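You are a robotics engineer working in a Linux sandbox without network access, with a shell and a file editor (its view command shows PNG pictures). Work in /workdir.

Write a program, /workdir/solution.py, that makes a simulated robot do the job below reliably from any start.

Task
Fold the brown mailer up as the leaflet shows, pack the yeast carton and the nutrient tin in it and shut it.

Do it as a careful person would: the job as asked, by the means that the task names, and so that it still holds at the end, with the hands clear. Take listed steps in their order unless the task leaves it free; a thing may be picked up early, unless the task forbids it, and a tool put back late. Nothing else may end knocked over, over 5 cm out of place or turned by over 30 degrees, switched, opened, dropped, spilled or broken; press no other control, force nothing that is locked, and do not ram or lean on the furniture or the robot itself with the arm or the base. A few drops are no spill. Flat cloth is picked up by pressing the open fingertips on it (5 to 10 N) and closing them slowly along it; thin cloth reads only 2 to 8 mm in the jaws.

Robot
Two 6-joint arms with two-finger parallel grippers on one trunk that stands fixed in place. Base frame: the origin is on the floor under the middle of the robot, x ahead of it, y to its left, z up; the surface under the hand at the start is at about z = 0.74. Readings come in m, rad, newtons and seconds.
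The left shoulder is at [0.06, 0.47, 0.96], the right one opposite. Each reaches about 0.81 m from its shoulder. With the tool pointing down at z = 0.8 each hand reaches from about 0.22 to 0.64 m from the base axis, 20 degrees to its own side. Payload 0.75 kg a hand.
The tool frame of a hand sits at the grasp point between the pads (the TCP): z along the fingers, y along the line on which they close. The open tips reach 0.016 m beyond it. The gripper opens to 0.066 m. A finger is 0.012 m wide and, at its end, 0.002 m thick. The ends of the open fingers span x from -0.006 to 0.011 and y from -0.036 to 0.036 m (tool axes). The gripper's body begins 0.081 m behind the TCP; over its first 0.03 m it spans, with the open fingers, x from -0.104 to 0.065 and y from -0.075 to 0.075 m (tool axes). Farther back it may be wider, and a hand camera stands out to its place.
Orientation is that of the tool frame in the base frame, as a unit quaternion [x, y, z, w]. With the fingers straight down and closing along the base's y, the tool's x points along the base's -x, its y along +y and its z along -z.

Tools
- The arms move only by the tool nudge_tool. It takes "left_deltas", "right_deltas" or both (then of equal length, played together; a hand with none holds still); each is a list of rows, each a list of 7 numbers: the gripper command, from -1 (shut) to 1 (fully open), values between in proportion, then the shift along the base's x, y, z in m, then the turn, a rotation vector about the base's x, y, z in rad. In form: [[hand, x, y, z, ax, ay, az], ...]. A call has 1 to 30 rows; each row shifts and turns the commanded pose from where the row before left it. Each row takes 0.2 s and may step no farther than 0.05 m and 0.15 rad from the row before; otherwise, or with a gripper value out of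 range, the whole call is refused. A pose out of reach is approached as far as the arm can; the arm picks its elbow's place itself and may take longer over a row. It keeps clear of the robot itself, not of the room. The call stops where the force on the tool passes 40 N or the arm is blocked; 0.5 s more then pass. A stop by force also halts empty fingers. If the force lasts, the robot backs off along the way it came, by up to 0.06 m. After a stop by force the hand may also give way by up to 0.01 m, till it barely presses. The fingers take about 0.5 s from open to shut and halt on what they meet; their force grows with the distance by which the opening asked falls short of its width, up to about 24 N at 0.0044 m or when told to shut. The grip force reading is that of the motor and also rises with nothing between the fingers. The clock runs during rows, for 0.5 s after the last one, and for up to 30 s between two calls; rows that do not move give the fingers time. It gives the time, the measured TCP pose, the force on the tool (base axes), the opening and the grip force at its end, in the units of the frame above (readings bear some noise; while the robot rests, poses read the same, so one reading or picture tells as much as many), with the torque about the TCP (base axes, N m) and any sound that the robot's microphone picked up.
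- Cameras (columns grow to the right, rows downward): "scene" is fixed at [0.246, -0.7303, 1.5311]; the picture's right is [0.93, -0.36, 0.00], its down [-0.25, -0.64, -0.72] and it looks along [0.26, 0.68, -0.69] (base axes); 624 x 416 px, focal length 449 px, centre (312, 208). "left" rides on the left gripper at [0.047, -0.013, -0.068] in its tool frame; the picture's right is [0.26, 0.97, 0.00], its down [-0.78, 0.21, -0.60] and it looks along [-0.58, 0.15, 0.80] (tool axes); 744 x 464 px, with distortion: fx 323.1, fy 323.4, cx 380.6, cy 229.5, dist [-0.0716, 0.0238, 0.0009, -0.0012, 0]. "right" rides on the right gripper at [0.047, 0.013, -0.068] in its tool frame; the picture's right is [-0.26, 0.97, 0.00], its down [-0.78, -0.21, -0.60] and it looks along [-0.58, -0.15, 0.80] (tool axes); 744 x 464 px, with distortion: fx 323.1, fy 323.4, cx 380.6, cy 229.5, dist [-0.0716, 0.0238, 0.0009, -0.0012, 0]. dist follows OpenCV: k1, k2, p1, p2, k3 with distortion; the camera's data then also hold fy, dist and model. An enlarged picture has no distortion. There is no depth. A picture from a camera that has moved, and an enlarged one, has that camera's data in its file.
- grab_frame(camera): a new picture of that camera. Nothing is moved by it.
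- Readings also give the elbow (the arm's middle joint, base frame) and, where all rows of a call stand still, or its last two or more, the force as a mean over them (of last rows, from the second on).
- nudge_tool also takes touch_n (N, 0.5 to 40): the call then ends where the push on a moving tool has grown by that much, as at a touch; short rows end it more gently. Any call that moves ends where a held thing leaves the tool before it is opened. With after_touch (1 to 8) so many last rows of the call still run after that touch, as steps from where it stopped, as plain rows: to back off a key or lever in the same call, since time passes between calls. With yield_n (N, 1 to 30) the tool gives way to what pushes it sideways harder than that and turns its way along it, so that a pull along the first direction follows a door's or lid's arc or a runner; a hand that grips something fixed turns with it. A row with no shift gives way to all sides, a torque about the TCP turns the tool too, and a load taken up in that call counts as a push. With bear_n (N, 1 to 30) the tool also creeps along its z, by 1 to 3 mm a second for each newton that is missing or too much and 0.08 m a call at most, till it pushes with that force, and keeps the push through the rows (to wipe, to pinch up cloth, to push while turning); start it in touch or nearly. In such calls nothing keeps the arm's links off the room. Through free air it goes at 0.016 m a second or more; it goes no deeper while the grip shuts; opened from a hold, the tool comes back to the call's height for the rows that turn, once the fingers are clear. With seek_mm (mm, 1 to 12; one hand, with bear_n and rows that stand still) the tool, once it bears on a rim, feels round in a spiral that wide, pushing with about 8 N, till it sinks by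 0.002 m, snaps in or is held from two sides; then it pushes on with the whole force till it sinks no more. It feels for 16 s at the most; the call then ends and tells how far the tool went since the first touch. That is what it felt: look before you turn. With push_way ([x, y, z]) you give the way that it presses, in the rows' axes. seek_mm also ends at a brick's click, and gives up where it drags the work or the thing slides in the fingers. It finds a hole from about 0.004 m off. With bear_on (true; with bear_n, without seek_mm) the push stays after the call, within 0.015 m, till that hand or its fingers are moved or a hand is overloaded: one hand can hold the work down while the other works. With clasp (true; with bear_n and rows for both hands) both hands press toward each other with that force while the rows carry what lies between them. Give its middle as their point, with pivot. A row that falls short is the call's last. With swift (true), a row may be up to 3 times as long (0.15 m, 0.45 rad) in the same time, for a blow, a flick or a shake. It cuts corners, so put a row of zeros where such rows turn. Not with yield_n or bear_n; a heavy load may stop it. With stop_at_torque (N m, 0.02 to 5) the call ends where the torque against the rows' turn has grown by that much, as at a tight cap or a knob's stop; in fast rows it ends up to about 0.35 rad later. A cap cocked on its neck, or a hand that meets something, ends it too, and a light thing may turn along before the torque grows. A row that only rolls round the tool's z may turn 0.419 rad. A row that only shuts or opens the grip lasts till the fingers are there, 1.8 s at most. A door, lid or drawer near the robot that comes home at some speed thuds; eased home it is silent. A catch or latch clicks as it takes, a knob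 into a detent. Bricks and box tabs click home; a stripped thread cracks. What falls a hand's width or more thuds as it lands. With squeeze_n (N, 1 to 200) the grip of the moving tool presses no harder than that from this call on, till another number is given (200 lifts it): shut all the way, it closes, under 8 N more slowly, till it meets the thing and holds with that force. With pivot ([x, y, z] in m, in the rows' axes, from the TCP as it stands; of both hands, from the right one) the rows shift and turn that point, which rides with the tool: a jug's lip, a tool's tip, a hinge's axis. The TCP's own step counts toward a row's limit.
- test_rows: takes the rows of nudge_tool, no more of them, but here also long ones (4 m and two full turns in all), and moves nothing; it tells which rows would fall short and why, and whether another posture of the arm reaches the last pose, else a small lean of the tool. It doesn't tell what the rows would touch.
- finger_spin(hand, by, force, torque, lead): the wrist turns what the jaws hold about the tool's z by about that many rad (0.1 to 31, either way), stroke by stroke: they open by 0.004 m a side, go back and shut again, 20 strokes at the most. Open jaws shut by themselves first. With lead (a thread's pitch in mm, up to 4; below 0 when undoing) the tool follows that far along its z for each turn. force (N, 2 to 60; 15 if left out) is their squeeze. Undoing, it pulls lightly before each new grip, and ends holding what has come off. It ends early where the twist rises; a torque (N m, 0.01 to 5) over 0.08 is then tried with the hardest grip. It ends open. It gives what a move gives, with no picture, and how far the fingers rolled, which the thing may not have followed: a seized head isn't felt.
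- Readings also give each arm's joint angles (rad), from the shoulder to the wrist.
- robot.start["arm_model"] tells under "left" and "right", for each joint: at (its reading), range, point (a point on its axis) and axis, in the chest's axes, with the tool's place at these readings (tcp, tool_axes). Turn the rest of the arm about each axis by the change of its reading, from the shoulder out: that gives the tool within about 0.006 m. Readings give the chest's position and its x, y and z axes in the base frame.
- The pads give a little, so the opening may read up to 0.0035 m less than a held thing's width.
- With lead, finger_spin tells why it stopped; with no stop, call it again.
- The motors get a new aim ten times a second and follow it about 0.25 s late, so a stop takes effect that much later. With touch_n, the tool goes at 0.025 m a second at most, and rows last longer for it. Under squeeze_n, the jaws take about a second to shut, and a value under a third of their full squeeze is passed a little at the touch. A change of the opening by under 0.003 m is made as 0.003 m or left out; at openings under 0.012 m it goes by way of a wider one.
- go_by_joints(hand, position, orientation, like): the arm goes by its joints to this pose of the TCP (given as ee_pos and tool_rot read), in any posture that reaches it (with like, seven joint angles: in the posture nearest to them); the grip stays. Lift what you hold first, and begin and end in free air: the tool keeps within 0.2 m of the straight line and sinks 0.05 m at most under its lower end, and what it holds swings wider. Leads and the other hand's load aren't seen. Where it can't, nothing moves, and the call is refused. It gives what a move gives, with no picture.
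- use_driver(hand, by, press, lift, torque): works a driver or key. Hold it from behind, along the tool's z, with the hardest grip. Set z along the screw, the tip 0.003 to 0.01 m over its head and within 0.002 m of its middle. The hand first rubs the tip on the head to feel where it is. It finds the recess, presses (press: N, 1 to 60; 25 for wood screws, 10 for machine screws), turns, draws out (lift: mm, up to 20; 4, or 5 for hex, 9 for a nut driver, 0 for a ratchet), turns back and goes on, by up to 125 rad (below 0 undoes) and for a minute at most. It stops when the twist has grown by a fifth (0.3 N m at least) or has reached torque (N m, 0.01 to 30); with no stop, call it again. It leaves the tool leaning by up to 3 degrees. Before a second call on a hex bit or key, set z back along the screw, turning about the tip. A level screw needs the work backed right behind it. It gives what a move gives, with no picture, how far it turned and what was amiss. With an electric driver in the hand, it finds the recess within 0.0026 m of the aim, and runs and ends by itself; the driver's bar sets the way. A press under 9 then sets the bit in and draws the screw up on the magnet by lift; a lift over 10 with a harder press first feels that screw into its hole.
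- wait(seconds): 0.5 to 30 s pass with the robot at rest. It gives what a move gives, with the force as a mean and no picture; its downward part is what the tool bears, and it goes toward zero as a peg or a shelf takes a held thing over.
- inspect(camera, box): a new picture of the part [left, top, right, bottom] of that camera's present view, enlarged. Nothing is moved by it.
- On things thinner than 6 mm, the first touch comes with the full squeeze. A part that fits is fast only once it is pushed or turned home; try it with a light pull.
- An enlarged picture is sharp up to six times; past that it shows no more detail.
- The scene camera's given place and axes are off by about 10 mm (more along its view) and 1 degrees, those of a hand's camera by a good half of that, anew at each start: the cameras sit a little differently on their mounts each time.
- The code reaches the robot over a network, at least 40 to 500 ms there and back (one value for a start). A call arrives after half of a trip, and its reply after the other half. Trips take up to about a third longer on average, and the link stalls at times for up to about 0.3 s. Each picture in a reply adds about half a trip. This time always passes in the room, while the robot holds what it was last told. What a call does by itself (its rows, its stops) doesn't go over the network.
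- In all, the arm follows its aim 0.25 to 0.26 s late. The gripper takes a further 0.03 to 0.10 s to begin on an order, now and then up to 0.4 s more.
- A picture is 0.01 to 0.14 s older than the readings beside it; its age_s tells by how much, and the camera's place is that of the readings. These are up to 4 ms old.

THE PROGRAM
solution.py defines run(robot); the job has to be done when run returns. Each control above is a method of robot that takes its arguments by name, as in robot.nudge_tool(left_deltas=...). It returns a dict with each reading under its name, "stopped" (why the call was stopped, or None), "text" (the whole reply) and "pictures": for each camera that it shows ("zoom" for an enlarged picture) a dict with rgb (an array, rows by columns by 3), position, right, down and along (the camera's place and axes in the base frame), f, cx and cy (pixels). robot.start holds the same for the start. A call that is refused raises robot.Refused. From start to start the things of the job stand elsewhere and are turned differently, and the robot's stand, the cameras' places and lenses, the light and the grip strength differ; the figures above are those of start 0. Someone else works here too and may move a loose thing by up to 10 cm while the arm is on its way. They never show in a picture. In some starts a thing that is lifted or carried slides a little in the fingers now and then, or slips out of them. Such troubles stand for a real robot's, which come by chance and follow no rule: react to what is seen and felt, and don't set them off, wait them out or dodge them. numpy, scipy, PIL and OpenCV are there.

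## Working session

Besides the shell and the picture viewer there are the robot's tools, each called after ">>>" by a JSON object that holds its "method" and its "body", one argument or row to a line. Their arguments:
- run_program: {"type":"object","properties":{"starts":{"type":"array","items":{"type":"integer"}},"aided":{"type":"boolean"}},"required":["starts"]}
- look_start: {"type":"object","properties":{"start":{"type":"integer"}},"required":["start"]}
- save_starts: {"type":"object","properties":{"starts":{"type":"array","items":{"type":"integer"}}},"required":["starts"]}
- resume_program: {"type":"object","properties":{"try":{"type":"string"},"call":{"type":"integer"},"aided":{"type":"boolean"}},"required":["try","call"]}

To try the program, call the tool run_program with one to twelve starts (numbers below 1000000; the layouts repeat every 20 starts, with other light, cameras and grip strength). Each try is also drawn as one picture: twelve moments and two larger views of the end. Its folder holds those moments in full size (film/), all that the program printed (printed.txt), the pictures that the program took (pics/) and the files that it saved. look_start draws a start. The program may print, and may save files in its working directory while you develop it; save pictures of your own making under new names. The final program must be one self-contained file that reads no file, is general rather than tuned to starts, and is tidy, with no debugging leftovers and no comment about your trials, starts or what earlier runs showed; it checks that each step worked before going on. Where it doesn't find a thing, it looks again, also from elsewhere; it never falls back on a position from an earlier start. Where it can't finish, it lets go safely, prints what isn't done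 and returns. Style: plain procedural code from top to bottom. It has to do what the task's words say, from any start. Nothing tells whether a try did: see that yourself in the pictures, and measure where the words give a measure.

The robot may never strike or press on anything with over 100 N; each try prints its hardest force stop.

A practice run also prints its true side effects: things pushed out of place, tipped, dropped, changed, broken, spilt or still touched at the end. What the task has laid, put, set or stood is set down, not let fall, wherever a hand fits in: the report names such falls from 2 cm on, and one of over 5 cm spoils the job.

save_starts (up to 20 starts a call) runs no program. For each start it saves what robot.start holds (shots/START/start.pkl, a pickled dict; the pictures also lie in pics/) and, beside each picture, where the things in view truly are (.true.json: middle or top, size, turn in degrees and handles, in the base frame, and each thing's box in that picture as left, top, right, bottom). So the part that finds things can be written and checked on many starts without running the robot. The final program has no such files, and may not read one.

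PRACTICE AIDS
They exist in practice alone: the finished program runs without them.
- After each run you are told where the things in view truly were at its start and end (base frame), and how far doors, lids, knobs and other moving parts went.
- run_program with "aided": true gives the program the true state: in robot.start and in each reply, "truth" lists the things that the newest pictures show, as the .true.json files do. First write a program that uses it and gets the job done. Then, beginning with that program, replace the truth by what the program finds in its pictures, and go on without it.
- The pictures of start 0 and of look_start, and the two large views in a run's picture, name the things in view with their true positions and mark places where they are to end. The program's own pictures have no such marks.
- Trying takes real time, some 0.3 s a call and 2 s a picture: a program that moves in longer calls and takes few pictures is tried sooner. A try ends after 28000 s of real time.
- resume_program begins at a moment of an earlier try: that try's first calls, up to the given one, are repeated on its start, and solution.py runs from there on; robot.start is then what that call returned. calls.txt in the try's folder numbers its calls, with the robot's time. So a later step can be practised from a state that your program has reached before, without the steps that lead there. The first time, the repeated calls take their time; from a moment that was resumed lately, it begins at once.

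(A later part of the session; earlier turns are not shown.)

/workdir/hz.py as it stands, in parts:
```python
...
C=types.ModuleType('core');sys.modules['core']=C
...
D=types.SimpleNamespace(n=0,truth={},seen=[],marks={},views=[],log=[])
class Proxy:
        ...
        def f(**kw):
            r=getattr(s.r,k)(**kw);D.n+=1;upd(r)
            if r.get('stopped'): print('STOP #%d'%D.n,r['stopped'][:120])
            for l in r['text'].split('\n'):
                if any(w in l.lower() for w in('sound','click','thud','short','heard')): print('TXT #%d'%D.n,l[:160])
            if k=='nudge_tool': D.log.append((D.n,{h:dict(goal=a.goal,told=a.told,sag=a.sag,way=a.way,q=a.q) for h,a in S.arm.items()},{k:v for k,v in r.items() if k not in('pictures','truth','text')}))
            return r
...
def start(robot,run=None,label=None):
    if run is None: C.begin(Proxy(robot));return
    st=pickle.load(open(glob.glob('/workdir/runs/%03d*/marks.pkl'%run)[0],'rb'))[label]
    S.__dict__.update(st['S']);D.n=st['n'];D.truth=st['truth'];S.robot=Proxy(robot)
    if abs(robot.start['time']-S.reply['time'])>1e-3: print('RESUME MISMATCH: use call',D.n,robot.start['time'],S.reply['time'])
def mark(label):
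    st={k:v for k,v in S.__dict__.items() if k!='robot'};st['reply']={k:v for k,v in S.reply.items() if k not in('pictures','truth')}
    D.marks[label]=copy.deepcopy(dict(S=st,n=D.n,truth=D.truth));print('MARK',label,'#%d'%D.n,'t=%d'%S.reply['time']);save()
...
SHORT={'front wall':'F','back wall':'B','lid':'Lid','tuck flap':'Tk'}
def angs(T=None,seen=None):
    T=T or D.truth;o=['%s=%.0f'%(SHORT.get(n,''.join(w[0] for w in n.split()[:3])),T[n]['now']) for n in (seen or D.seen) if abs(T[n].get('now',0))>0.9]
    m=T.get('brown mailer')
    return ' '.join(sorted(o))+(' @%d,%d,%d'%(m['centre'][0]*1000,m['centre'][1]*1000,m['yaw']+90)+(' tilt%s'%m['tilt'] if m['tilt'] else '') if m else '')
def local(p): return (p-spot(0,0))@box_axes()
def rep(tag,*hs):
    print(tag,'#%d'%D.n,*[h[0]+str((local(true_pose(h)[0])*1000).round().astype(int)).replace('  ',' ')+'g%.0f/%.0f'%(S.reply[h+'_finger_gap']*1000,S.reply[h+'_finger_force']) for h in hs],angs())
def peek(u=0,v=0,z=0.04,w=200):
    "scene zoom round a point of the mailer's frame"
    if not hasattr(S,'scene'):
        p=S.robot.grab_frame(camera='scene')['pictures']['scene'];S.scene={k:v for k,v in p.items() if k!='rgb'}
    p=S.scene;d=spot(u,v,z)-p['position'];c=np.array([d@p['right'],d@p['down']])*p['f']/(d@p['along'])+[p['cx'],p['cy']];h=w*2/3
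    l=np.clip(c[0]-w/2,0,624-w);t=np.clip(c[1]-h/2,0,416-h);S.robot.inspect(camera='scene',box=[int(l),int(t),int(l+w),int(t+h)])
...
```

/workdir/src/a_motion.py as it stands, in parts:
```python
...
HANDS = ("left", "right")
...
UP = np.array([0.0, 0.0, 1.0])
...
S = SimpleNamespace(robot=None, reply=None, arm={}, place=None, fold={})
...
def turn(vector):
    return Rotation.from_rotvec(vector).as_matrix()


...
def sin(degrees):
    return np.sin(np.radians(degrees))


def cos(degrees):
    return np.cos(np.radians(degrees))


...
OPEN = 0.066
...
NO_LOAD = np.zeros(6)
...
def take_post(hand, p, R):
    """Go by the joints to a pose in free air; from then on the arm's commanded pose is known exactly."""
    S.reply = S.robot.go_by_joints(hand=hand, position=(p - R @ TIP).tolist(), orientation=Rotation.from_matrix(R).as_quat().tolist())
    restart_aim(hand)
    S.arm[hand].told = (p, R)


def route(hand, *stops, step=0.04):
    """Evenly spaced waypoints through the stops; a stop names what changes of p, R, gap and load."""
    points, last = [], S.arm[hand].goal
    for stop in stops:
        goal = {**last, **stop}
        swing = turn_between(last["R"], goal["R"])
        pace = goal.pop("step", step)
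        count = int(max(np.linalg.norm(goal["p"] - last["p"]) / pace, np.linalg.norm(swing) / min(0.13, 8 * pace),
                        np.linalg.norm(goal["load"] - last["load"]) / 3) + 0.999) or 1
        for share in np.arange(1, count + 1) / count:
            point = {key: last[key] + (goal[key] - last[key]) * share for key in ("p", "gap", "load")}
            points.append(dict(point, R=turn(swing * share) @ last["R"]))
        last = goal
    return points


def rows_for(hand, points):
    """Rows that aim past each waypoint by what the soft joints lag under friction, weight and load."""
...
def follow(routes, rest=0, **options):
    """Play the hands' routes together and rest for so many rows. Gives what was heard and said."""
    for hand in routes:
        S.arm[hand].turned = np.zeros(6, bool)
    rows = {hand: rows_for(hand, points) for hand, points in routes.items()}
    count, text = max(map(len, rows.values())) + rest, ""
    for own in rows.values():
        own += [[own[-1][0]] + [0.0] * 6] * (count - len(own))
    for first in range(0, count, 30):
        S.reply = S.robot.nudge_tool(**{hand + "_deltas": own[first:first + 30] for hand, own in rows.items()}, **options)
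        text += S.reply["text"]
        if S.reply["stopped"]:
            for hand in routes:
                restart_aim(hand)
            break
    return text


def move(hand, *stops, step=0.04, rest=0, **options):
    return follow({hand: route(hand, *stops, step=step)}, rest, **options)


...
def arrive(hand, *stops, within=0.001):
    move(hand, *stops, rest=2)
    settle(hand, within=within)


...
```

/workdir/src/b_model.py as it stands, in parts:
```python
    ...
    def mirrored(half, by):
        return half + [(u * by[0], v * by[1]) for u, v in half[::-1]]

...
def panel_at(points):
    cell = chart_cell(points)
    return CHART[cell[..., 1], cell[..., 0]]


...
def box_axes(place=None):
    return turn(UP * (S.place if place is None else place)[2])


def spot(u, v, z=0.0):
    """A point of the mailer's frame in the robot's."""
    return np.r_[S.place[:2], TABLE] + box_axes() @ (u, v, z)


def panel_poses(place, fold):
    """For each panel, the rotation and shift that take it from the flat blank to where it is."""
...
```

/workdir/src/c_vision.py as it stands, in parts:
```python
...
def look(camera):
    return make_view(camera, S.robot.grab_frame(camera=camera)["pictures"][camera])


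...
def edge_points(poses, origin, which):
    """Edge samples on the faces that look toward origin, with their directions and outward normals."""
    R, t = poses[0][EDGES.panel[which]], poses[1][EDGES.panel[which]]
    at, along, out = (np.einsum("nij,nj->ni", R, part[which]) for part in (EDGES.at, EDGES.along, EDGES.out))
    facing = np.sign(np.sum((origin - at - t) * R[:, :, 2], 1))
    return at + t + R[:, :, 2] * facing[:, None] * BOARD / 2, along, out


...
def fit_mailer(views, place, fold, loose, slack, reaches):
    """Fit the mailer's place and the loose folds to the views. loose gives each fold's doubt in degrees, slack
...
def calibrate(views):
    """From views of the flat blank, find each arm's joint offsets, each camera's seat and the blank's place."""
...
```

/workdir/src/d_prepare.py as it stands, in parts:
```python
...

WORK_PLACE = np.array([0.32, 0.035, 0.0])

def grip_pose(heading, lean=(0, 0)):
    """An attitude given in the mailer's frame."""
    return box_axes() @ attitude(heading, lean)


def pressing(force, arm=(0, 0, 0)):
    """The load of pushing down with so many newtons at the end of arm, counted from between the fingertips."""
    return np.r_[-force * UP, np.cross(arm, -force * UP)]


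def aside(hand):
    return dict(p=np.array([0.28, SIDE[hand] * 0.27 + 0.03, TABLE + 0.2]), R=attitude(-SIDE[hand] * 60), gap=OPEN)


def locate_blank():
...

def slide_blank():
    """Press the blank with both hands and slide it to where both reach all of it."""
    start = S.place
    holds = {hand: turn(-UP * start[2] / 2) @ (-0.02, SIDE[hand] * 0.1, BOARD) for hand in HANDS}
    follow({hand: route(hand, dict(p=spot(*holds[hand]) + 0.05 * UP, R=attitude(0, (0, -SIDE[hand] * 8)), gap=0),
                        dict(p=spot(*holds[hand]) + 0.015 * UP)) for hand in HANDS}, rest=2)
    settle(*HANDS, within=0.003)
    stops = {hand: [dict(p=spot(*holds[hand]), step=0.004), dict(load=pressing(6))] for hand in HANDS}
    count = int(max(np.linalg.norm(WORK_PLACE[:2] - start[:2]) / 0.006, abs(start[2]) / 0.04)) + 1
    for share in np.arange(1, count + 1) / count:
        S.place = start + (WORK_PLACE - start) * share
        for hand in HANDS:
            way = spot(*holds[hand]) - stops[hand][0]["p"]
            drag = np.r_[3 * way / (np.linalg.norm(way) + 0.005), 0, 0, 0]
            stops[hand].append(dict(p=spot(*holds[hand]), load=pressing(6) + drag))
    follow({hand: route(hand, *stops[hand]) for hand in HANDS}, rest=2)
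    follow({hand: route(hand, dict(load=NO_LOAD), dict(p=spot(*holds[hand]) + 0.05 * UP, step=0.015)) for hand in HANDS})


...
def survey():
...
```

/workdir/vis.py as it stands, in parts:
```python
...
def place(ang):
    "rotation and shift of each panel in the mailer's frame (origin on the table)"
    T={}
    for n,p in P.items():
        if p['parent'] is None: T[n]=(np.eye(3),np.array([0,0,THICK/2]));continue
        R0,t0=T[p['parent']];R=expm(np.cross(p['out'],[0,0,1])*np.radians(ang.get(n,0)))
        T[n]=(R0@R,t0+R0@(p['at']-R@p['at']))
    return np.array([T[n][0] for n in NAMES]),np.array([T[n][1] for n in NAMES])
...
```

View /workdir/v/s1.png

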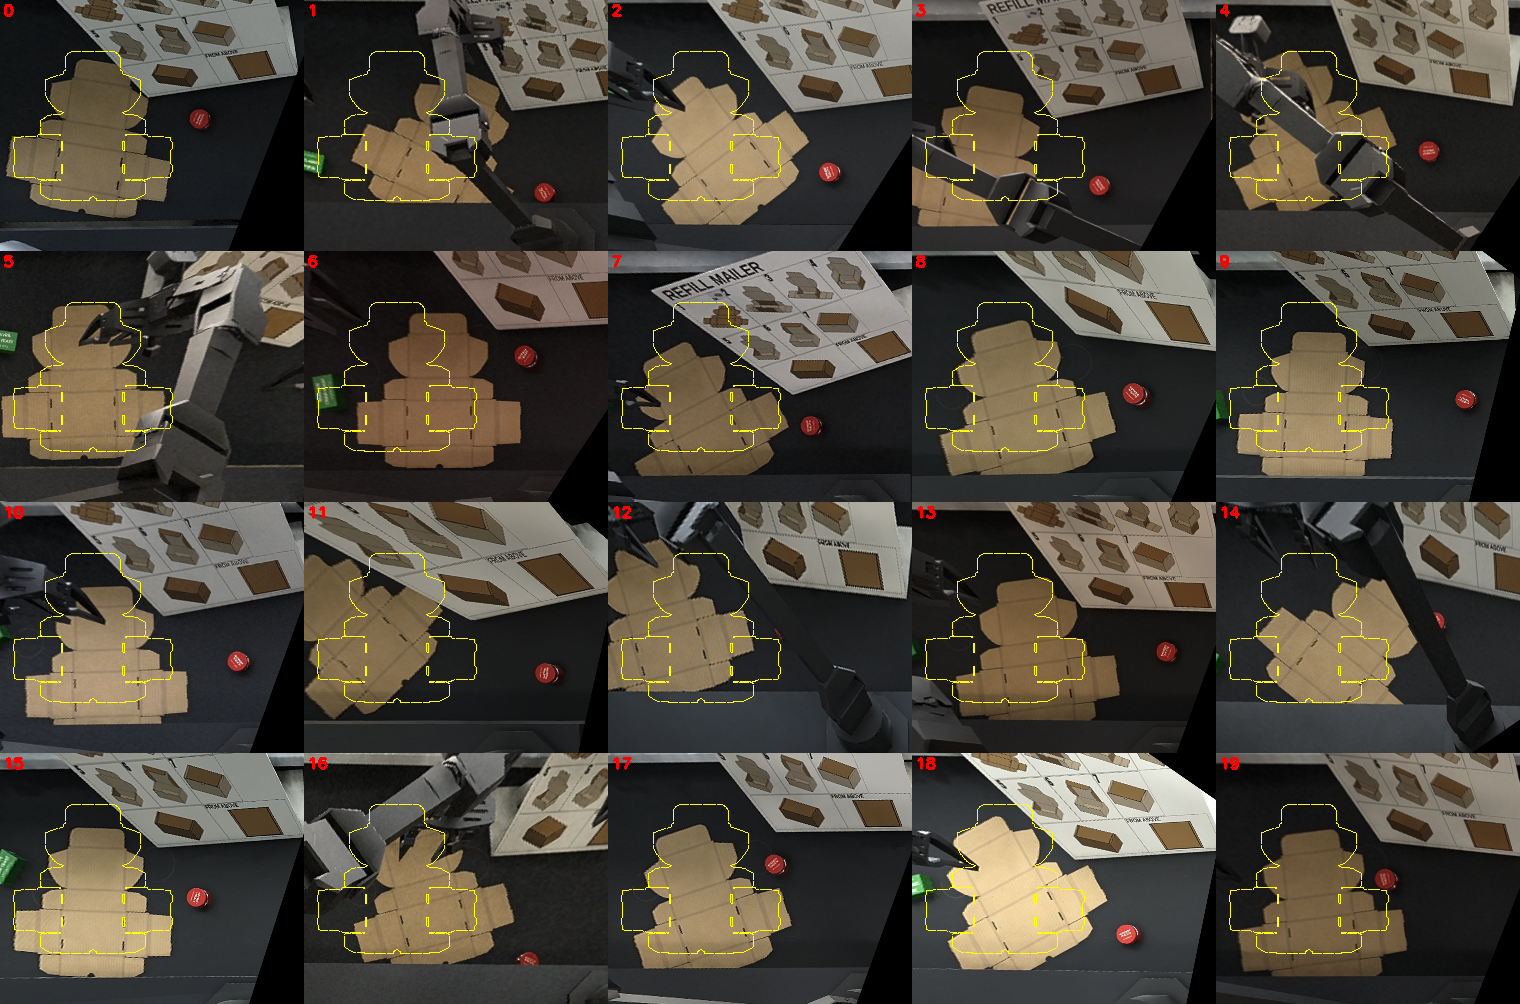

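```bash
cd /workdir
python3 - <<'E'
import re
s=open('src/a_motion.py').read()
s=s.replace('''        text += S.reply["text"]
''','''        text += S.reply["text"]
        for hand in routes:
            S.arm[hand].turned &= hand + " hand out of reach" not in S.reply["text"]
''')
open('src/a_motion.py','w').write(s)
s=open('src/d_prepare.py').read()
s=s.replace('WORK_PLACE = np.array([0.32, 0.035, 0.0])','FAR_PLACE, NEAR_PLACE = np.array([0.36, 0.035, 0.0]), np.array([0.315, 0.035, 0.0])')
s=s.replace('def slide_blank():','def slide_blank(place):').replace('WORK_PLACE','place')
s=s.replace('''def pressing(force, arm=(0, 0, 0)):
    """The load of pushing down with so many newtons at the end of arm, counted from between the fingertips."""
    return np.r_[-force * UP, np.cross(arm, -force * UP)]
''','''def pushing(force, arm=(0, 0, 0)):
    """The load of a force put out at the end of arm, counted from between the fingertips."""
    return np.r_[force, np.cross(arm, force)]


def pressing(force):
    return pushing(-force * UP)
''')
open('src/d_prepare.py','w').write(s)
E
cat > src/e_fold.py <<'E'


# ---------------------------------------------------------------- ways to fold

def finger_skin():
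    """Points on the shut fingers, measured from their tip."""
    ring = np.array([(a, b) for a in np.linspace(-1, 1, 7) for b in np.linspace(-1, 1, 5) if max(abs(a), abs(b)) == 1])
    return np.vstack([np.c_[ring * (0.006 + 0.33 * back, 0.0025 + 0.31 * back), np.full(len(ring), -back)]
                      for back in np.arange(0, 0.066, 0.001)])


SKIN = finger_skin()


def panel_pose(name, folds):
    rotations, shifts = panel_poses(S.place, {**S.fold, **folds})
    return rotations[NAMES.index(name)], shifts[NAMES.index(name)]


def between(keys, step):
    """Rows of numbers between the key rows, at most step apart in their first column."""
    keys = np.array(keys, float)
    rows = [np.linspace(a, b, int(abs(b[0] - a[0]) / step) + 2)[1:] for a, b in zip(keys, keys[1:])]
    return np.vstack([keys[:1]] + rows)


def hold(hand, u, v, heading, lean=(0, 0), force=14):
    """Press the mailer on the table with the tips of the open fingers."""
    down = dict(p=spot(u, v, BOARD + 0.006 * sin(np.hypot(*lean))), R=grip_pose(heading, lean), gap=OPEN)
    arrive(hand, dict(down, p=down["p"] - 0.09 * down["R"][:, 2]), dict(p=down["p"] + 0.01 * UP, step=0.02), within=0.002)
    move(hand, dict(down, step=0.004), dict(load=pressing(force)))


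def let_go(hand):
    goal = S.arm[hand].goal
    move(hand, dict(load=NO_LOAD), dict(p=goal["p"] - 0.09 * goal["R"][:, 2], step=0.02), dict(aside(hand), step=0.04))


def lift(hand, crease, panel, edge, way, heading, bite, end):
    """Raise a flat panel by the friction of one fingertip on its cut edge. The finger bites along way."""
    way = np.r_[way, 0.0] / np.linalg.norm(way)

    def posed(angle, force, clear=0.0):
        R, t = panel_pose(panel, {crease: angle})
        tilt = np.interp(angle, (30, 90), (12, 0))
        tool, inward = grip_pose(heading, tilt * way[:2]), box_axes() @ (way * cos(tilt) + UP * sin(tilt))
        under = np.interp(angle, (45, 90), (0, 0.015)) * (-tool[:, 2] if angle + tilt < 90 else -R @ way)
        toe = R @ np.r_[edge, -BOARD / 2] + t - under - clear * box_axes() @ way + 0.0005 * UP
        return dict(p=toe + inward * OPEN / 2, R=tool, gap=OPEN, load=pushing(box_axes() @ force, -inward * OPEN / 2), fold={crease: angle})

    beside = posed(0, 0 * UP, 0.005)
    arrive(hand, dict(beside, p=beside["p"] + 0.07 * UP), dict(p=beside["p"] + 0.008 * UP, step=0.02))
    move(hand, dict(beside, step=0.003), posed(0, -1.5 * UP, 0.005), dict(posed(0, bite * way - 1.5 * UP), step=0.002), rest=1)
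    rep('bite', hand)
    for a0, a1 in ((0, 20), (20, 45), (45, 70), (70, 100), (100, 150)):
        if a0 < end:
            move(hand, *[posed(angle, way * bite * np.interp(angle, (15, 50, 100, 150), (1, 0.4, 0.3, 0.2)) + UP * bite * np.interp(angle, (0, 10, 40, 90, 150), (0, 0.4, 0.15, 0, -0.3)))
                 for angle in np.linspace(a0, min(end, a1), 7)[1:]], rest=2)
            peek();rep(min(end, a1), hand)
    move(hand, {}, rest=20)


def against(panel, folds, at, R):
    """Where the tip of the shut fingers is when they touch the panel's outer face, with the tip over the point at."""
    axes, t = panel_pose(panel, folds)
    skin = SKIN @ R.T @ axes + np.r_[at, 0]
    over = panel_at(skin) == NAMES.index(panel)
    return axes @ np.r_[at, -skin[over, 2].max(initial=0) - BOARD / 2] + t, axes[:, 2]
E
python3 - <<'E'
s=open('/workdir/src/a_motion.py').read()
s=s.replace('''            points.append(dict(point, R=turn(swing * share) @ last["R"]))''','''            points.append(dict(point, R=turn(swing * share) @ last["R"], fold=goal.get("fold")))''')
open('/workdir/src/a_motion.py','w').write(s)
E
cat >> hz.py <<'E'
TN={'front':'front wall','back':'back wall','lid':'lid','tuck':'tuck flap'}
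for h in HANDS: TN.update({h+' front ear':h+' front ear',h+' back ear':h+' back ear',h+' wing':h+' lid wing',h+' outer':h+' outer wall',h+' top':h+' wall top',h+' inner':h+' inner wall'})
def sync(place=True):
    "aided: take folds (and place) from the truth"
    if getattr(D,'fake',0): return
    S.robot.grab_frame(camera='scene')
    for n,t in TN.items():
        if t in D.truth: S.fold[n]=D.truth[t]['now']
    m=D.truth['brown mailer'];yaw=np.radians(m['yaw']+90)
    if place: S.place=np.array([m['centre'][0],m['centre'][1],yaw])
    print('sync #%d'%D.n,angs(seen=[t for t in TN.values() if t in D.truth]),'unseen',[SHORT.get(t,''.join(w[0] for w in t.split())) for t in TN.values() if t not in D.seen])
C.sync=sync
E
cat > solution.py <<'E'
import sys,re; sys.path.insert(0,'/workdir')
from hz import *
def refit(loose={}):
    vs=[look(h) for h in HANDS];f=fit_mailer(vs,S.place,S.fold,loose,(0.01,0.0007,0.003),(25,16,10,6,4,3,3));S.place,S.fold=f.place,f.fold
    print('fit',S.place*[1000,1000,57.3],[round(S.fold[n],1) for n in loose],f.count,round(f.share,2),angs())
def run(robot):
    start(robot,19,'cal')
    follow({h:route(h,aside(h)) for h in HANDS})
    slide_blank(FAR_PLACE)
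    follow({h:route(h,aside(h)) for h in HANDS},rest=3);refit()
    mark('far')
    hold('left',0.15,-0.01,90,(0,-20))
    rep('hold','left')
    lift('right','front','front',(-0.1217,-0.045),(1,0),-90,9,150)
    g=S.arm['right'].goal
    move('right',dict(load=NO_LOAD),dict(p=g['p']+spot(-0.03,0,0.06)-spot(0,0),step=0.01));let_go('right');let_go('left')
    sync(0);refit({'front':10})
    mark('front')
E
```

```text
(no output)
```

>>> {"method": "resume_program", "body": {
  "try": "runs/019_start11",
  "call": 52,
  "aided": true
}}

```text
start 11: the program ran to its end; ended at 154 s after 38 calls; force stops 0; side effects: none; picture: runs/022_start11/film.png
truly, at the start (base frame, m): brown mailer middle [0.368, 0.081, 0.741], turned -47.0 degrees; yeast carton middle [0.334, 0.341, 0.749], turned -50.0 degrees; brown mailer inside top [0.371, 0.084, 0.743], turned -47.0 degrees; nutrient tin middle [0.303, -0.418, 0.749], turned 170.0 degrees; brown mailer left back ear middle [0.354, 0.229, 0.741], turned to 0.0 degrees (shut 90.0, open 0.0); brown mailer back wall middle [0.436, 0.144, 0.741], turned to -0.0 degrees (shut 90.0, open 0.0); brown mailer left outer wall middle [0.283, 0.171, 0.741], turned to 0.0 degrees (shut 90.0, open 0.0); brown mailer left wall top middle [0.26, 0.196, 0.741], turned to 0.0 degrees (shut 90.0, open 0.0); brown mailer left lid wing middle [0.43, 0.283, 0.741], turned to 0.0 degrees (shut 90.0, open 0.0); brown mailer lid middle [0.501, 0.206, 0.741], turned to -0.0 degrees (shut 90.0, open 0.0); brown mailer left inner wall middle [0.237, 0.22, 0.741], turned to 0.0 degrees (shut 90.0, open 0.0); brown mailer left front ear middle [0.222, 0.104, 0.741], turned to -0.0 degrees (shut 90.0, open 0.0);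 brown mailer front wall middle [0.302, 0.018, 0.741], turned to 0.0 degrees (shut 90.0, open 0.0); brown mailer right back ear middle [0.515, 0.058, 0.741], turned to 0.0 degrees (shut 90.0, open 0.0); brown mailer tuck flap middle [0.564, 0.265, 0.741], turned to -0.0 degrees (shut 90.0, open 0.0); brown mailer right lid wing middle [0.574, 0.131, 0.741], turned to 0.0 degrees (shut 90.0, open 0.0)
truly, at the end (base frame, m): brown mailer middle [0.359, 0.036, 0.742], turned -88.0 degrees; yeast carton middle [0.334, 0.341, 0.749], turned -50.0 degrees; brown mailer inside top [0.363, 0.036, 0.743], turned -88.0 degrees; nutrient tin middle [0.303, -0.418, 0.749], turned 170.0 degrees; brown mailer left inner wall middle [0.354, 0.227, 0.742], turned to 0.0 degrees (shut 90.0, open 0.0); brown mailer left wall top middle [0.355, 0.194, 0.742], turned to 0.0 degrees (shut 90.0, open 0.0); brown mailer left front ear middle [0.265, 0.151, 0.742], turned to 0.0 degrees (shut 90.0, open 0.0); brown mailer right front ear middle [0.272, -0.084, 0.742], turned to 0.1 degrees (shut 90.0, open 0.0); brown mailer left outer wall middle [0.356, 0.16, 0.742], turned to 0.0 degrees (shut 90.0, open 0.0); brown mailer right inner wall middle [0.365, -0.155, 0.742], turned to 0.0 degrees (shut 90.0, open 0.0); brown mailer right wall top middle [0.364, -0.122, 0.742], turned to 0.0 degrees (shut 90.0, open 0.0); brown mailer right outer wall middle [0.363, -0.088, 0.742], turned to 0.0 degrees (shut 90.0, open 0.0); brown mailer left back ear middle [0.447, 0.156, 0.742], turned to 0.0 degrees (shut 90.0, open 0.0); brown mailer front wall middle [0.268, 0.033, 0.742], turned to 0.0 degrees (shut 90.0, open 0.0); brown mailer right back ear middle [0.454, -0.078, 0.742], turned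 to 0.0 degrees (shut 90.0, open 0.0); brown mailer left lid wing middle [0.54, 0.146, 0.742], turned to 0.1 degrees (shut 90.0, open 0.0)
truly, parts that move: brown mailer left back ear turns from 90 (shut) to 0 (open) degrees: 0 at the start, 0 to 0 on the way, 0 at the end; brown mailer back wall turns from 90 (shut) to 0 (open) degrees: -0 at the start, -0 to -0 on the way, -0 at the end; brown mailer left outer wall turns from 90 (shut) to 0 (open) degrees: 0 at the start, 0 to 0 on the way, 0 at the end; brown mailer left wall top turns from 90 (shut) to 0 (open) degrees: 0 at the start, 0 to 0.1 on the way, 0 at the end; brown mailer left lid wing turns from 90 (shut) to 0 (open) degrees: 0 at the start, 0 to 0.1 on the way, 0.1 at the end; brown mailer lid turns from 90 (shut) to 0 (open) degrees: -0 at the start, -0 to -0 on the way, 0 at the end; brown mailer left inner wall turns from 90 (shut) to 0 (open) degrees: 0 at the start, 0 to 0 on the way, 0 at the end; brown mailer left front ear turns from 90 (shut) to 0 (open) degrees: -0 at the start, -0 to -0 on the way, 0 at the end
RESUME MISMATCH: use call 52 78.8 78.3
fit [360.1  34.    1.4] [] 882 1.0  @359,36,2
MARK far #59 t=93
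hold #65 l[149 -9  3]g66/0  @359,36,2
TXT #66 right hand out of reach, approached as far as the arm can: row 24 (row 24: the arm would meet the robot's body; short by 0.011 m and 0.0 rad)
TXT #68 right hand out of reach, approached as far as the arm can: row 1 (row 1: the arm would meet the robot's body; short by 0.008 m and 0.0 rad)
TXT #70 right hand out of reach, approached as far as the arm can: row 1 (row 1: the arm would meet the robot's body; short by 0.008 m and 0.0 rad)
TXT #71 right hand out of reach, approached as far as the arm can: row 4 (row 4: the arm would meet the robot's body; short by 0.004 m and 0.0 rad)
bite #71 r[-93 -44 26]g66/0  @359,36,2
20 #74 r[-92 -43 47]g66/0  @359,36,2
45 #76 r[-108 -34  61]g66/0  @359,36,2
70 #78 r[-93 -32 63]g66/0  @359,36,2
100 #80 r[-69 -34 55]g66/0  @359,36,2
150 #82 r[-47 -35 26]g66/0  @359,36,2
sync #88  @359,36,2 unseen ['B', 'Lid', 'Tk', 'rlw']
fit [359.9  34.1   1.4] [np.float64(0.2)] 889 1.0  @359,36,2
MARK front #90 t=152
```

```bash
cd /workdir
cat > chk.py <<'E'
"""offline clearance checker: run steps against a kinematic fake robot"""
from hz import *
from scipy.spatial import cKDTree
def boxpts(x,y,z,d=0.008):
    g=np.stack(np.meshgrid(*[np.linspace(a,b,int(abs(b-a)/d)+2) for a,b in (x,y,z)],indexing='ij'),-1)
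    m=np.ones(g.shape[:3],bool);m[1:-1,1:-1,1:-1]=0;return g[m]
def fingers(gap):
    o=[]
    for s in (1,-1):
        o.append(np.array([(a*(0.006+0.33*min(b,.07)),s*(gap/2+c*(0.0025+0.31*min(b,.07))),-b) for b in np.arange(0,0.097,0.003) for a in np.linspace(-1,1,5) for c in (0,1)]))
    return o
BODY=np.vstack([boxpts((-.018,.018),(-.075,.075),(-.097,-.125)),boxpts((-.04,.04),(-.04,.04),(-.1,-.25)),boxpts((0,.065),(-.03,.03),(-.085,-.135)),boxpts((-.104,0),(-.025,.025),(-.11,-.16))])
GRID=np.stack(np.meshgrid(np.arange(-.125,.3,.003),np.arange(-.225,.225,.003),0,indexing='ij'),-1).reshape(-1,3);GP=panel_at(GRID);GRID,GP=GRID[GP>=0],GP[GP>=0]
W={}
def note(k,v,info):
    if k not in W or v<W[k][0]: W[k]=(v,info)
def check(hand,pt):
    a=S.arm[hand];p,R=pt['p'],pt['R'];h=hand[0]
    if pt.get('fold'): S.fold.update(pt['fold'])
    info=' '.join('%.0f'%v for v in (pt.get('fold') or {}).values()) or str((local(p)*1000).round().astype(int))
    body=BODY@R.T+p;fs=[f@R.T+p for f in fingers(pt['gap'])];allp=np.vstack([body]+fs)
    note(h+' body/table',body[:,2].min()-TABLE,info)
    note(h+' keepout',np.maximum(allp[:,0]-.172,allp[:,2]-.85).min(),info)
    lim=np.minimum(a.q-a.limits[:,0],a.limits[:,1]-a.q);lim[2]=a.q[2]-0.35;j=lim.argmin();note(h+' joint',lim[j],'j%d '%j+info)
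    Rs,ts=panel_poses(S.place,S.fold);card=np.einsum('nij,nj->ni',Rs[GP],GRID)+ts[GP];T=cKDTree(card)
    far=np.vstack([body]+[f[len(f)//6:] for f in fs])
    d,i=T.query(far,distance_upper_bound=0.03)
    for n in set(GP[i[np.isfinite(d)]]):
        m=np.isfinite(d);dd=d[m][GP[i[m]]==n].min()
        if dd<0.012 and (card[GP==n][:,2].max()>TABLE+0.01): note(h+' '+NAMES[n],dd,info)
    o=S.arm[OTHER[hand]].goal;ob=np.vstack([BODY]+fingers(o['gap']))@o['R'].T+o['p']
    note('hands',cKDTree(ob[::2]).query(allp[::3])[0].min(),h+' '+info)
def fake_follow(routes,rest=0,**k):
    for i in range(max(map(len,routes.values()))):
        for hand,pts in routes.items():
            if i<len(pts):
                S.arm[hand].turned=np.zeros(6,bool)
                try: C.rows_for(hand,[pts[i]])
                except Unfinished: note(hand[0]+' REACH',-1,str(local(pts[i]['p'])*1000)+str(pts[i].get('fold')));S.arm[hand].goal=pts[i];continue
                check(hand,pts[i])
    return ''
def report(tag):
    LIM={'body/table':.03,'keepout':.025,'joint':.25,'hands':.04}
    print(tag,'|','; '.join('%s %d @%s'%(k,v*1000,i) for k,(v,i) in W.items() if v<LIM.get(k[2:],LIM.get(k,.012))));W.clear()
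def fake(place,fold={}):
    st=pickle.load(open('/workdir/runs/019_start11/marks.pkl','rb'))['cal'];S.__dict__.update(st['S']);D.fake=1
    for a in S.arm.values(): a.offset=a.offset*0
    S.place=np.array(place,float);S.fold.update(fold);C.follow=fake_follow
    for f in ('settle','rep','peek','look','mark'): setattr(C,f,lambda *a,**k:None)
    fake_follow({h:route(h,aside(h)) for h in HANDS});W.clear()
E
python3 - <<'E'
s=open('/workdir/src/d_prepare.py').read()
s=s.replace('np.array([0.36, 0.035, 0.0]), np.array([0.315, 0.035, 0.0])','np.array([0.38, 0.07, 0.0]), np.array([0.315, 0.07, 0.0])').replace('SIDE[hand] * 0.27 + 0.03','SIDE[hand] * 0.27 + 0.06')
open('/workdir/src/d_prepare.py','w').write(s)
s=open('/workdir/src/e_fold.py').read()
s=s.replace("tilt = np.interp(angle, (30, 90), (12, 0))","tilt = np.interp(angle, (30, 90), (8, 0))")
open('/workdir/src/e_fold.py','w').write(s)
E
cat > t5.py <<'E'
from chk import *
fake(FAR_PLACE)
C.survey();report('survey')
C.follow({h:route(h,aside(h)) for h in HANDS})
C.hold('left',0.14,0.0,90,(0,-20));report('hold')
C.lift('right','front','front',(-0.1217,-0.045),(1,0),-90,9,150);report('front')
fake(FAR_PLACE)
C.hold('left',0.14,0.0,-90,(0,-20));report('hold')
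C.lift('right','front','front',(-0.1217,-0.045),(1,0),90,9,150);report('front')
E
time python3 t5.py
```

```text
survey | 
hold | l joint 195 @j1 [140   0   5]
front | r keepout 22 @0; r joint 69 @j1 150; hands 25 @r 150; r front 3 @90
hold | l joint 195 @j1 [140   0   5]
front | r keepout 22 @0; r joint 67 @j1 150; hands 29 @r 150; r front 3 @90
real	0m2.579s
user	0m2.659s
sys	0m0.060s
```

```bash
cd /workdir && python3 - <<'E'
s=open('/workdir/src/e_fold.py').read()
s=s.replace("grip_pose(heading, tilt * way[:2]), box_axes()","grip_pose(heading, tilt * way[:2] + np.interp(angle, (50, 150), (0, 1)) * np.array(sway)), box_axes()").replace("heading, bite, end):","heading, bite, end, sway=(0, 0)):")
open('/workdir/src/e_fold.py','w').write(s)
s=open('/workdir/hz.py').read()
s+='''
def refit(loose={}):
    vs=[look(h) for h in HANDS];f=fit_mailer(vs,S.place,S.fold,loose,(0.01,0.0007,0.003),(25,16,10,6,4,3,3));S.place,S.fold=f.place,f.fold
    print('fit',S.place*[1000,1000,57.3],np.array([S.fold[n] for n in loose]),f.count,round(f.share,2),angs())
def home(): follow({h:route(h,aside(h)) for h in HANDS},rest=3)
'''
open('/workdir/hz.py','w').write(s)
E
cat > solution.py <<'E'
import sys,re; sys.path.insert(0,'/workdir')
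from hz import *
def run(robot):
    start(robot)
    for h in HANDS: take_post(h,aside(h)['p'],aside(h)['R'])
    for i in range(4):
        ok=locate_blank();print('blank',ok,S.place*[1000,1000,57.3],angs())
        if np.linalg.norm(S.place[:2]-FAR_PLACE[:2])<0.012 and abs(S.place[2])<0.07: break
        slide_blank(FAR_PLACE)
    print(calibrate(survey()));home();refit()
    mark('cal')
    hold('left',0.14,-0.01,-90,(0,-20))
    rep('hold','left')
    lift('right','front','front',(-0.1217,-0.05),(1,0),-90,9,150,(0,20))
    g=S.arm['right'].goal
    move('right',dict(load=NO_LOAD),dict(p=g['p']+spot(-0.03,0,0.06)-spot(0,0),step=0.01));let_go('right');let_go('left')
    sync(0);refit({'front':10})
    mark('front')
E
```

```text
(no output)
```

>>> {"method": "run_program", "body": {
  "starts": [0],
  "aided": true
}}

```text
start 0: the program ran to its end; ended at 113 s after 70 calls; force stops 0; side effects: none; picture: runs/023_start0/film.png
truly, at the start (base frame, m): brown mailer middle [0.336, 0.055, 0.741], turned -100.0 degrees; yeast carton middle [0.536, 0.36, 0.749], turned -179.0 degrees; brown mailer inside top [0.34, 0.054, 0.743], turned -100.0 degrees; nutrient tin middle [0.466, -0.263, 0.749], turned 156.0 degrees; brown mailer left outer wall middle [0.357, 0.177, 0.741], turned to 0.0 degrees (shut 90.0, open 0.0); brown mailer left front ear middle [0.267, 0.186, 0.741], turned to -0.0 degrees (shut 90.0, open 0.0); brown mailer left wall top middle [0.363, 0.21, 0.741], turned to 0.0 degrees (shut 90.0, open 0.0); brown mailer left inner wall middle [0.369, 0.243, 0.741], turned to 0.0 degrees (shut 90.0, open 0.0); brown mailer front wall middle [0.245, 0.071, 0.741], turned to 0.0 degrees (shut 90.0, open 0.0); brown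 mailer left back ear middle [0.445, 0.155, 0.741], turned to 0.0 degrees (shut 90.0, open 0.0); brown mailer right outer wall middle [0.314, -0.067, 0.741], turned to 0.0 degrees (shut 90.0, open 0.0); brown mailer right front ear middle [0.226, -0.045, 0.741], turned to -0.0 degrees (shut 90.0, open 0.0); brown mailer right wall top middle [0.309, -0.101, 0.741], turned to 0.0 degrees (shut 90.0, open 0.0); brown mailer right inner wall middle [0.303, -0.134, 0.741], turned to 0.0 degrees (shut 90.0, open 0.0); brown mailer back wall middle [0.427, 0.039, 0.741], turned to -0.0 degrees (shut 90.0, open 0.0); brown mailer right back ear middle [0.405, -0.076, 0.741], turned to 0.0 degrees (shut 90.0, open 0.0)
truly, at the end (base frame, m): brown mailer middle [0.397, 0.063, 0.742], turned -79.0 degrees; yeast carton middle [0.536, 0.36, 0.749], turned -179.0 degrees; brown mailer inside top [0.401, 0.064, 0.743], turned -79.0 degrees; nutrient tin middle [0.466, -0.263, 0.749], turned 156.0 degrees; brown mailer left inner wall middle [0.36, 0.251, 0.742], turned to 0.0 degrees (shut 90.0, open 0.0); brown mailer left wall top middle [0.367, 0.218, 0.742], turned to 0.0 degrees (shut 90.0, open 0.0); brown mailer right front ear middle [0.331, -0.07, 0.742], turned to 0.0 degrees (shut 90.0, open 0.0); brown mailer left front ear middle [0.286, 0.161, 0.742], turned to 0.0 degrees (shut 90.0, open 0.0); brown mailer right inner wall middle [0.435, -0.125, 0.742], turned to -0.0 degrees (shut 90.0, open 0.0); brown mailer left outer wall middle [0.373, 0.185, 0.742], turned to 0.0 degrees (shut 90.0, open 0.0); brown mailer right wall top middle [0.428, -0.092, 0.742], turned to 0.0 degrees (shut 90.0, open 0.0); brown mailer right outer wall middle [0.422, -0.059,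 0.742], turned to 0.0 degrees (shut 90.0, open 0.0); brown mailer left back ear middle [0.464, 0.196, 0.742], turned to 0.1 degrees (shut 90.0, open 0.0); brown mailer front wall middle [0.308, 0.045, 0.742], turned to 0.5 degrees (shut 90.0, open 0.0); brown mailer right back ear middle [0.509, -0.035, 0.742], turned to 0.1 degrees (shut 90.0, open 0.0); brown mailer left lid wing middle [0.557, 0.201, 0.742], turned to 0.2 degrees (shut 90.0, open 0.0)
truly, parts that move: brown mailer left outer wall turns from 90 (shut) to 0 (open) degrees: 0 at the start, 0 to 0.3 on the way, 0 at the end; brown mailer left front ear turns from 90 (shut) to 0 (open) degrees: -0 at the start, -0 to -0 on the way, 0 at the end; brown mailer left wall top turns from 90 (shut) to 0 (open) degrees: 0 at the start, 0 to 0 on the way, 0 at the end; brown mailer left inner wall turns from 90 (shut) to 0 (open) degrees: 0 at the start, 0 to 0 on the way, 0 at the end; brown mailer front wall turns from 90 (shut) to 0 (open) degrees: 0 at the start, -0.6 to 0.5 on the way, 0.5 at the end; brown mailer left back ear turns from 90 (shut) to 0 (open) degrees: 0 at the start, 0 to 0.1 on the way, 0.1 at the end; brown mailer right outer wall turns from 90 (shut) to 0 (open) degrees: 0 at the start, 0 to 0.8 on the way, 0 at the end; brown mailer right front ear turns from 90 (shut) to 0 (open) degrees: -0 at the start, -0 to -0 on the way, 0 at the end
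blank True [339.4  52.2 -10. ]  @336,55,-10
blank True [377.1  68.2  -4.1]  @374,71,-4
blank True [380.5  69.8   0.3]  @377,73,0
True
fit [380.   75.5   0.4] [] 891 1.0  @377,73,0
MARK cal #44 t=60
hold #50 l[141 -11  5]g66/0  @377,73,0
bite #52 r[-71 -58  6]g66/1  @391,73,5
20 #55 r[-47 -74 20]g66/1 B=4 @408,71,11 tilt4
45 #57 r[-34 -66 47]g66/0  @407,72,11
70 #59 r[-22 -60 52]g66/0  @407,72,11
100 #61 r[ 1 -63 46]g66/0  @407,72,11
150 #63 r[ 22 -62 18]g66/0  @407,72,11
sync #68  @397,63,11 unseen ['B', 'Lid', 'Tk', 'rlw']
fit [400.1  66.1  11.2] [-0.3] 892 1.0  @397,63,11
MARK front #70 t=111
```

```bash
cd /workdir
python3 - <<'E'
s=open('/workdir/src/e_fold.py').read()
a=s.index('def hold(');b=s.index('def against(')
s=s[:a]+'''def hold(hand, u, v, heading, lean=(0, 0), force=18):
    """Press the mailer on the table with the tips of the open fingers."""
    down = dict(p=spot(u, v, BOARD + 0.006 * sin(np.hypot(*lean))), R=grip_pose(heading, lean), gap=OPEN)
    arrive(hand, dict(down, p=down["p"] - 0.09 * down["R"][:, 2]), dict(p=down["p"] + 0.01 * UP, step=0.02), within=0.002)
    move(hand, dict(down, step=0.004), dict(load=pressing(force)))


def work(hand, *stops, rest=0):
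    """Move one hand while the other, which holds the mailer down, braces against its push."""
    points, held, braces = route(hand, *stops), S.arm[OTHER[hand]].goal, []
    for point in points:
        push = point["load"] + pushing(point["load"][:3], point["p"] - held["p"]) * (0, 0, 0, 1, 1, 1)
        braces.append(dict(held, load=np.where((1, 1, 0, 0, 0, 1), -0.7 * push, held["load"])))
    return follow({hand: points, OTHER[hand]: braces}, rest)


def let_go(hand):
    goal = S.arm[hand].goal
    move(hand, dict(load=NO_LOAD), dict(p=goal["p"] - 0.09 * goal["R"][:, 2], step=0.02), dict(aside(hand), step=0.04))


def lever(hand, crease, edge, heading, top=45):
    """Break a flat panel's crease: one finger presses inside it, the other takes the cut edge, and the hand tips over."""
    way = PANELS[crease].way
    heel = spot(*(np.r_[edge, BOARD] + (0.003 - OPEN) * way))

    def posed(angle, weight, lifting, gap=None):
        R, t = panel_pose(crease, {crease: angle})
        pad = heel + 0.002 * sin(angle) * UP
        span = R @ np.r_[edge, -0.002] + t - pad
        half = span / np.linalg.norm(span) * (gap or np.linalg.norm(span)) / 2
        tool = grip_pose(heading, np.degrees(np.arctan2(span[2], span @ box_axes() @ way)) * way[:2])
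        return dict(p=pad + half, R=tool, gap=gap or 0.045, load=pushing(-weight * UP, -half) + pushing(lifting * R[:, 2], half), fold={crease: angle})

    flat = posed(0, 0, 0, OPEN)
    arrive(hand, dict(flat, p=flat["p"] + 0.07 * UP), dict(p=flat["p"] + 0.008 * UP, step=0.02))
    move(hand, dict(flat, step=0.003), posed(0, 14, -2, OPEN))
    rep('down', hand)
    move(hand, posed(0, 14, -2), rest=5, squeeze_n=9)
    rep('shut', hand)
    for a in (15, 30, top):
        move(hand, *[posed(angle, 14, np.interp(angle, (0, 10, 30), (1, 4, 2))) for angle in np.arange(a - 10, a + 1, 5)], rest=12 if a == top else 2)
        S.robot.grab_frame(camera=hand)
        rep(a, hand)
    end = posed(top, 0, 0, OPEN)
    move(hand, end, dict(p=end["p"] - 0.03 * end["R"][:, 2], step=0.01), dict(p=end["p"] + 0.1 * UP, R=flat["R"], step=0.03), squeeze_n=200)


def sweep(hand, crease, panel, edge, heading, bite, end, sway=(0, 0)):
    """Raise a panel with the pad of one open finger, first by friction on its cut edge, then from behind."""
    way, start = -PANELS[crease].way, S.fold[crease]
    length = (PANELS[crease].crease[:2] - edge) @ way[:2]
    first = np.clip(length * sin(start) - 0.003, 0, 0.012)

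    def posed(angle, force, clear=0.0):
        R, t = panel_pose(panel, {crease: angle})
        tilt = np.interp(angle, (40, 90), (8, 0))
        tool = grip_pose(heading, tilt * way[:2] + np.interp(angle, (50, 150), (0, 1)) * np.array(sway))
        inward = box_axes() @ (way * cos(tilt) + UP * sin(tilt))
        under = np.interp(angle, (45, 90), (first, 0.015)) * (-tool[:, 2] if angle + tilt < 90 else -R @ way)
        toe = R @ np.r_[edge, -BOARD / 2] + t - under - clear * box_axes() @ way + 0.0005 * UP
        return dict(p=toe + inward * OPEN / 2, R=tool, gap=OPEN, load=pushing(box_axes() @ force, -inward * OPEN / 2), fold={crease: angle})

    beside = posed(start, 0 * UP, 0.005)
    arrive(hand, dict(beside, p=beside["p"] + 0.07 * UP), dict(p=beside["p"] + 0.008 * UP, step=0.02))
    weight = 1.5 * UP * (first == 0)
    work(hand, dict(beside, step=0.003), posed(start, -weight, 0.005), dict(posed(start, bite * way - weight), step=0.002), rest=1)
    rep('bite', hand)
    for a0, a1 in ((0, 20), (20, 45), (45, 70), (70, 100), (100, 150)):
        if a0 < end and a1 > start:
            work(hand, *[posed(angle, bite * (way * np.interp(angle, (45, 100, 150), (1, 1, 0.6)) + UP * np.interp(angle, (0, 10, 40, 90, 150), (0, 0.4, 0.3, 0, -1))))
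                 for angle in np.linspace(max(a0, start), min(end, a1), 7)[1:]], rest=2)
            peek();rep(min(end, a1), hand)
    move(hand, {}, rest=20)
    back = posed(min(end, 95), 0 * UP, 0.012)
    work(hand, *[posed(angle, 0 * UP, 0.003) for angle in np.arange(end, min(end, 95) * 0.7, -10)], dict(p=back["p"] + 0.06 * UP, step=0.015))


'''+s[b:]+'''

def push(hand, crease, panel, keys, rest=20):
    """Fold a panel with the shut fingers. Each key gives the fold, the point under the tip, heading, lean and force."""
    stops = []
    for angle, u, v, heading, *lean, force in between(keys, 8):
        R = grip_pose(heading, lean)
        p, inward = against(panel, {crease: angle}, (u, v), R)
        stops.append(dict(p=p, R=R, gap=0, load=pushing(force * inward), fold={crease: angle}))
    return stops
'''
open('/workdir/src/e_fold.py','w').write(s)
E
cat > t5.py <<'E'
from chk import *
fake(FAR_PLACE)
C.lever('left','front',(-0.1217,0.06),-90);report('lever front')
S.fold['front']=22
C.lever('left','back',(0.1188,0.102),-90);report('lever back')
S.fold['back']=15
C.hold('right',0.0,-0.11,90,(0,10));report('hold')
C.sweep('left','front','front',(-0.1217,0.04),-90,2.5,150,(0,-15));report('front')
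S.fold['front']=90
keys=[(10,0.195,0.122,-90,0,-45,0.5),(45,0.195,0.11,-90,0,-45,1),(90,0.19,0.11,-90,-10,-40,1.2),(150,0.18,0.10,-90,0,-20,1.8)]
st=C.push('left','back','left wing',keys)
for s in st[::3]: print(s['fold'],local(s['p'])*1000)
C.work('left',dict(st[0],p=st[0]['p']-0.06*st[0]['R'][:,2]));W.clear();C.work('left',*st);report('back')
E
python3 t5.py
```

```text
Traceback (most recent call last):
  File "/workdir/t5.py", line 3, in <module>
    C.lever('left','front',(-0.1217,0.06),-90);report('lever front')
    ~~~~~~~^^^^^^^^^^^^^^^^^^^^^^^^^^^^^^^^^^^
  File "/workdir/src/e_fold.py", line 69, in lever
    S.robot.grab_frame(camera=hand)
    ^^^^^^^^^^^^^^^^^^
AttributeError: 'NoneType' object has no attribute 'grab_frame'
```

```bash
cd /workdir && sed -i 's/        S.robot.grab_frame(camera=hand)/        look(hand)/' src/e_fold.py && python3 t5.py
```

```text
lever front | 
lever back | l left wing 11 @45
hold | 
front | hands 0 @l 150; l front 2 @90; r right front ear 0 @[   0 -110    4]
{'back': np.float64(10.0)} [199.5 122.  -12.2]
{'back': np.float64(31.0)} [202.6 114.8  25.8]
{'back': np.float64(52.5)} [171.9 110.   84. ]
{'back': np.float64(75.0)} [112.3 110.  122.6]
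{'back': np.float64(97.5)} [ 51.6 108.8 128.5]
{'back': np.float64(120.0)} [  4.2 105.  111. ]
{'back': np.float64(142.5)} [-30.6 101.2  78.1]
back | l body/table 1 @10; l joint 163 @j1 10; r right front ear 9 @[   0 -110    4]; l left wing 1 @31; r right wing 0 @[   0 -110    4]; r right back ear 0 @[   0 -110    4]; r lid 0 @[   0 -110    4]; r tuck 0 @[   0 -110    4]
```

```bash
cd /workdir && python3 - <<'E'
s=open('/workdir/src/e_fold.py').read()
s=s.replace("tilt * way[:2] + np.interp(angle, (50, 150), (0, 1)) * np.array(sway))","tilt * way[:2] + (0, np.interp(angle, (50, 150), sway)))").replace("force=18","force=22")
open('/workdir/src/e_fold.py','w').write(s)
E
cat > t5.py <<'E'
from chk import *
fake(FAR_PLACE,dict(front=22,back=15))
C.hold('right',0.0,-0.19,90,(0,15));report('hold')
C.sweep('left','front','front',(-0.1217,-0.03),-90,2.5,150,(0,-15));report('front')
S.fold['front']=90;C.let_go('left');W.clear()
C.sweep('left','back','left wing',(0.2225,0.115),-90,1.5,150,(-20,-10));report('back')
fake(NEAR_PLACE,dict(front=90,back=15))
C.hold('right',0.0,-0.19,90,(0,15));report('hold')
C.sweep('left','back','left wing',(0.2225,0.115),-90,1.5,150,(-10,-10));report('back')
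E
python3 t5.py
```

```text
hold | 
front | hands 1 @l 80; l front 2 @90
back | l joint 169 @j1 15; l left wing 2 @85; r right wing 1 @[   0 -190    4]
hold | 
back | l keepout 0 @150; l left wing 2 @90; r right wing 1 @[   0 -190    4]
```

```bash
cd /workdir && cat > t5.py <<'E'
from chk import *
fake(FAR_PLACE,dict(front=22,back=15))
C.hold('right',0.0,-0.19,-90,(0,15));report('hold')
C.sweep('left','front','front',(-0.1217,-0.025),90,2.5,150,(0,-15));report('front')
S.fold['front']=90;C.move('left',dict(p=spot(0.1,0.1,0.12)));W.clear()
C.sweep('left','back','left wing',(0.2225,0.115),90,1.5,150,(-20,-10));report('back')
E
python3 t5.py; cat > solution.py <<'E'
import sys,re; sys.path.insert(0,'/workdir')
from hz import *
def run(robot):
    start(robot,23,'cal')
    lever('left','front',(-0.1217,0.06),-90)
    lever('left','back',(0.1188,0.102),-90)
    home();sync(0);refit({'front':5,'back':5})
    mark('levered')
    hold('right',0.0,-0.19,-90,(0,15))
    sweep('left','front','front',(-0.1217,-0.025),90,2.5,150,(0,-15))
    sync(0);mark('front')
    if S.fold['back']>5:
        move('left',dict(p=spot(0.1,0.1,0.12)))
        sweep('left','back','left wing',(0.2225,0.115),90,1.5,150,(-20,-10))
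    let_go('left');let_go('right')
    sync(0);refit({'front':5,'back':5,'lid':3})
    mark('walls')
E
```

```text
hold | 
front | l joint 248 @j5 22; l front 4 @90
back | l joint 169 @j1 15; l left wing 1 @80
```

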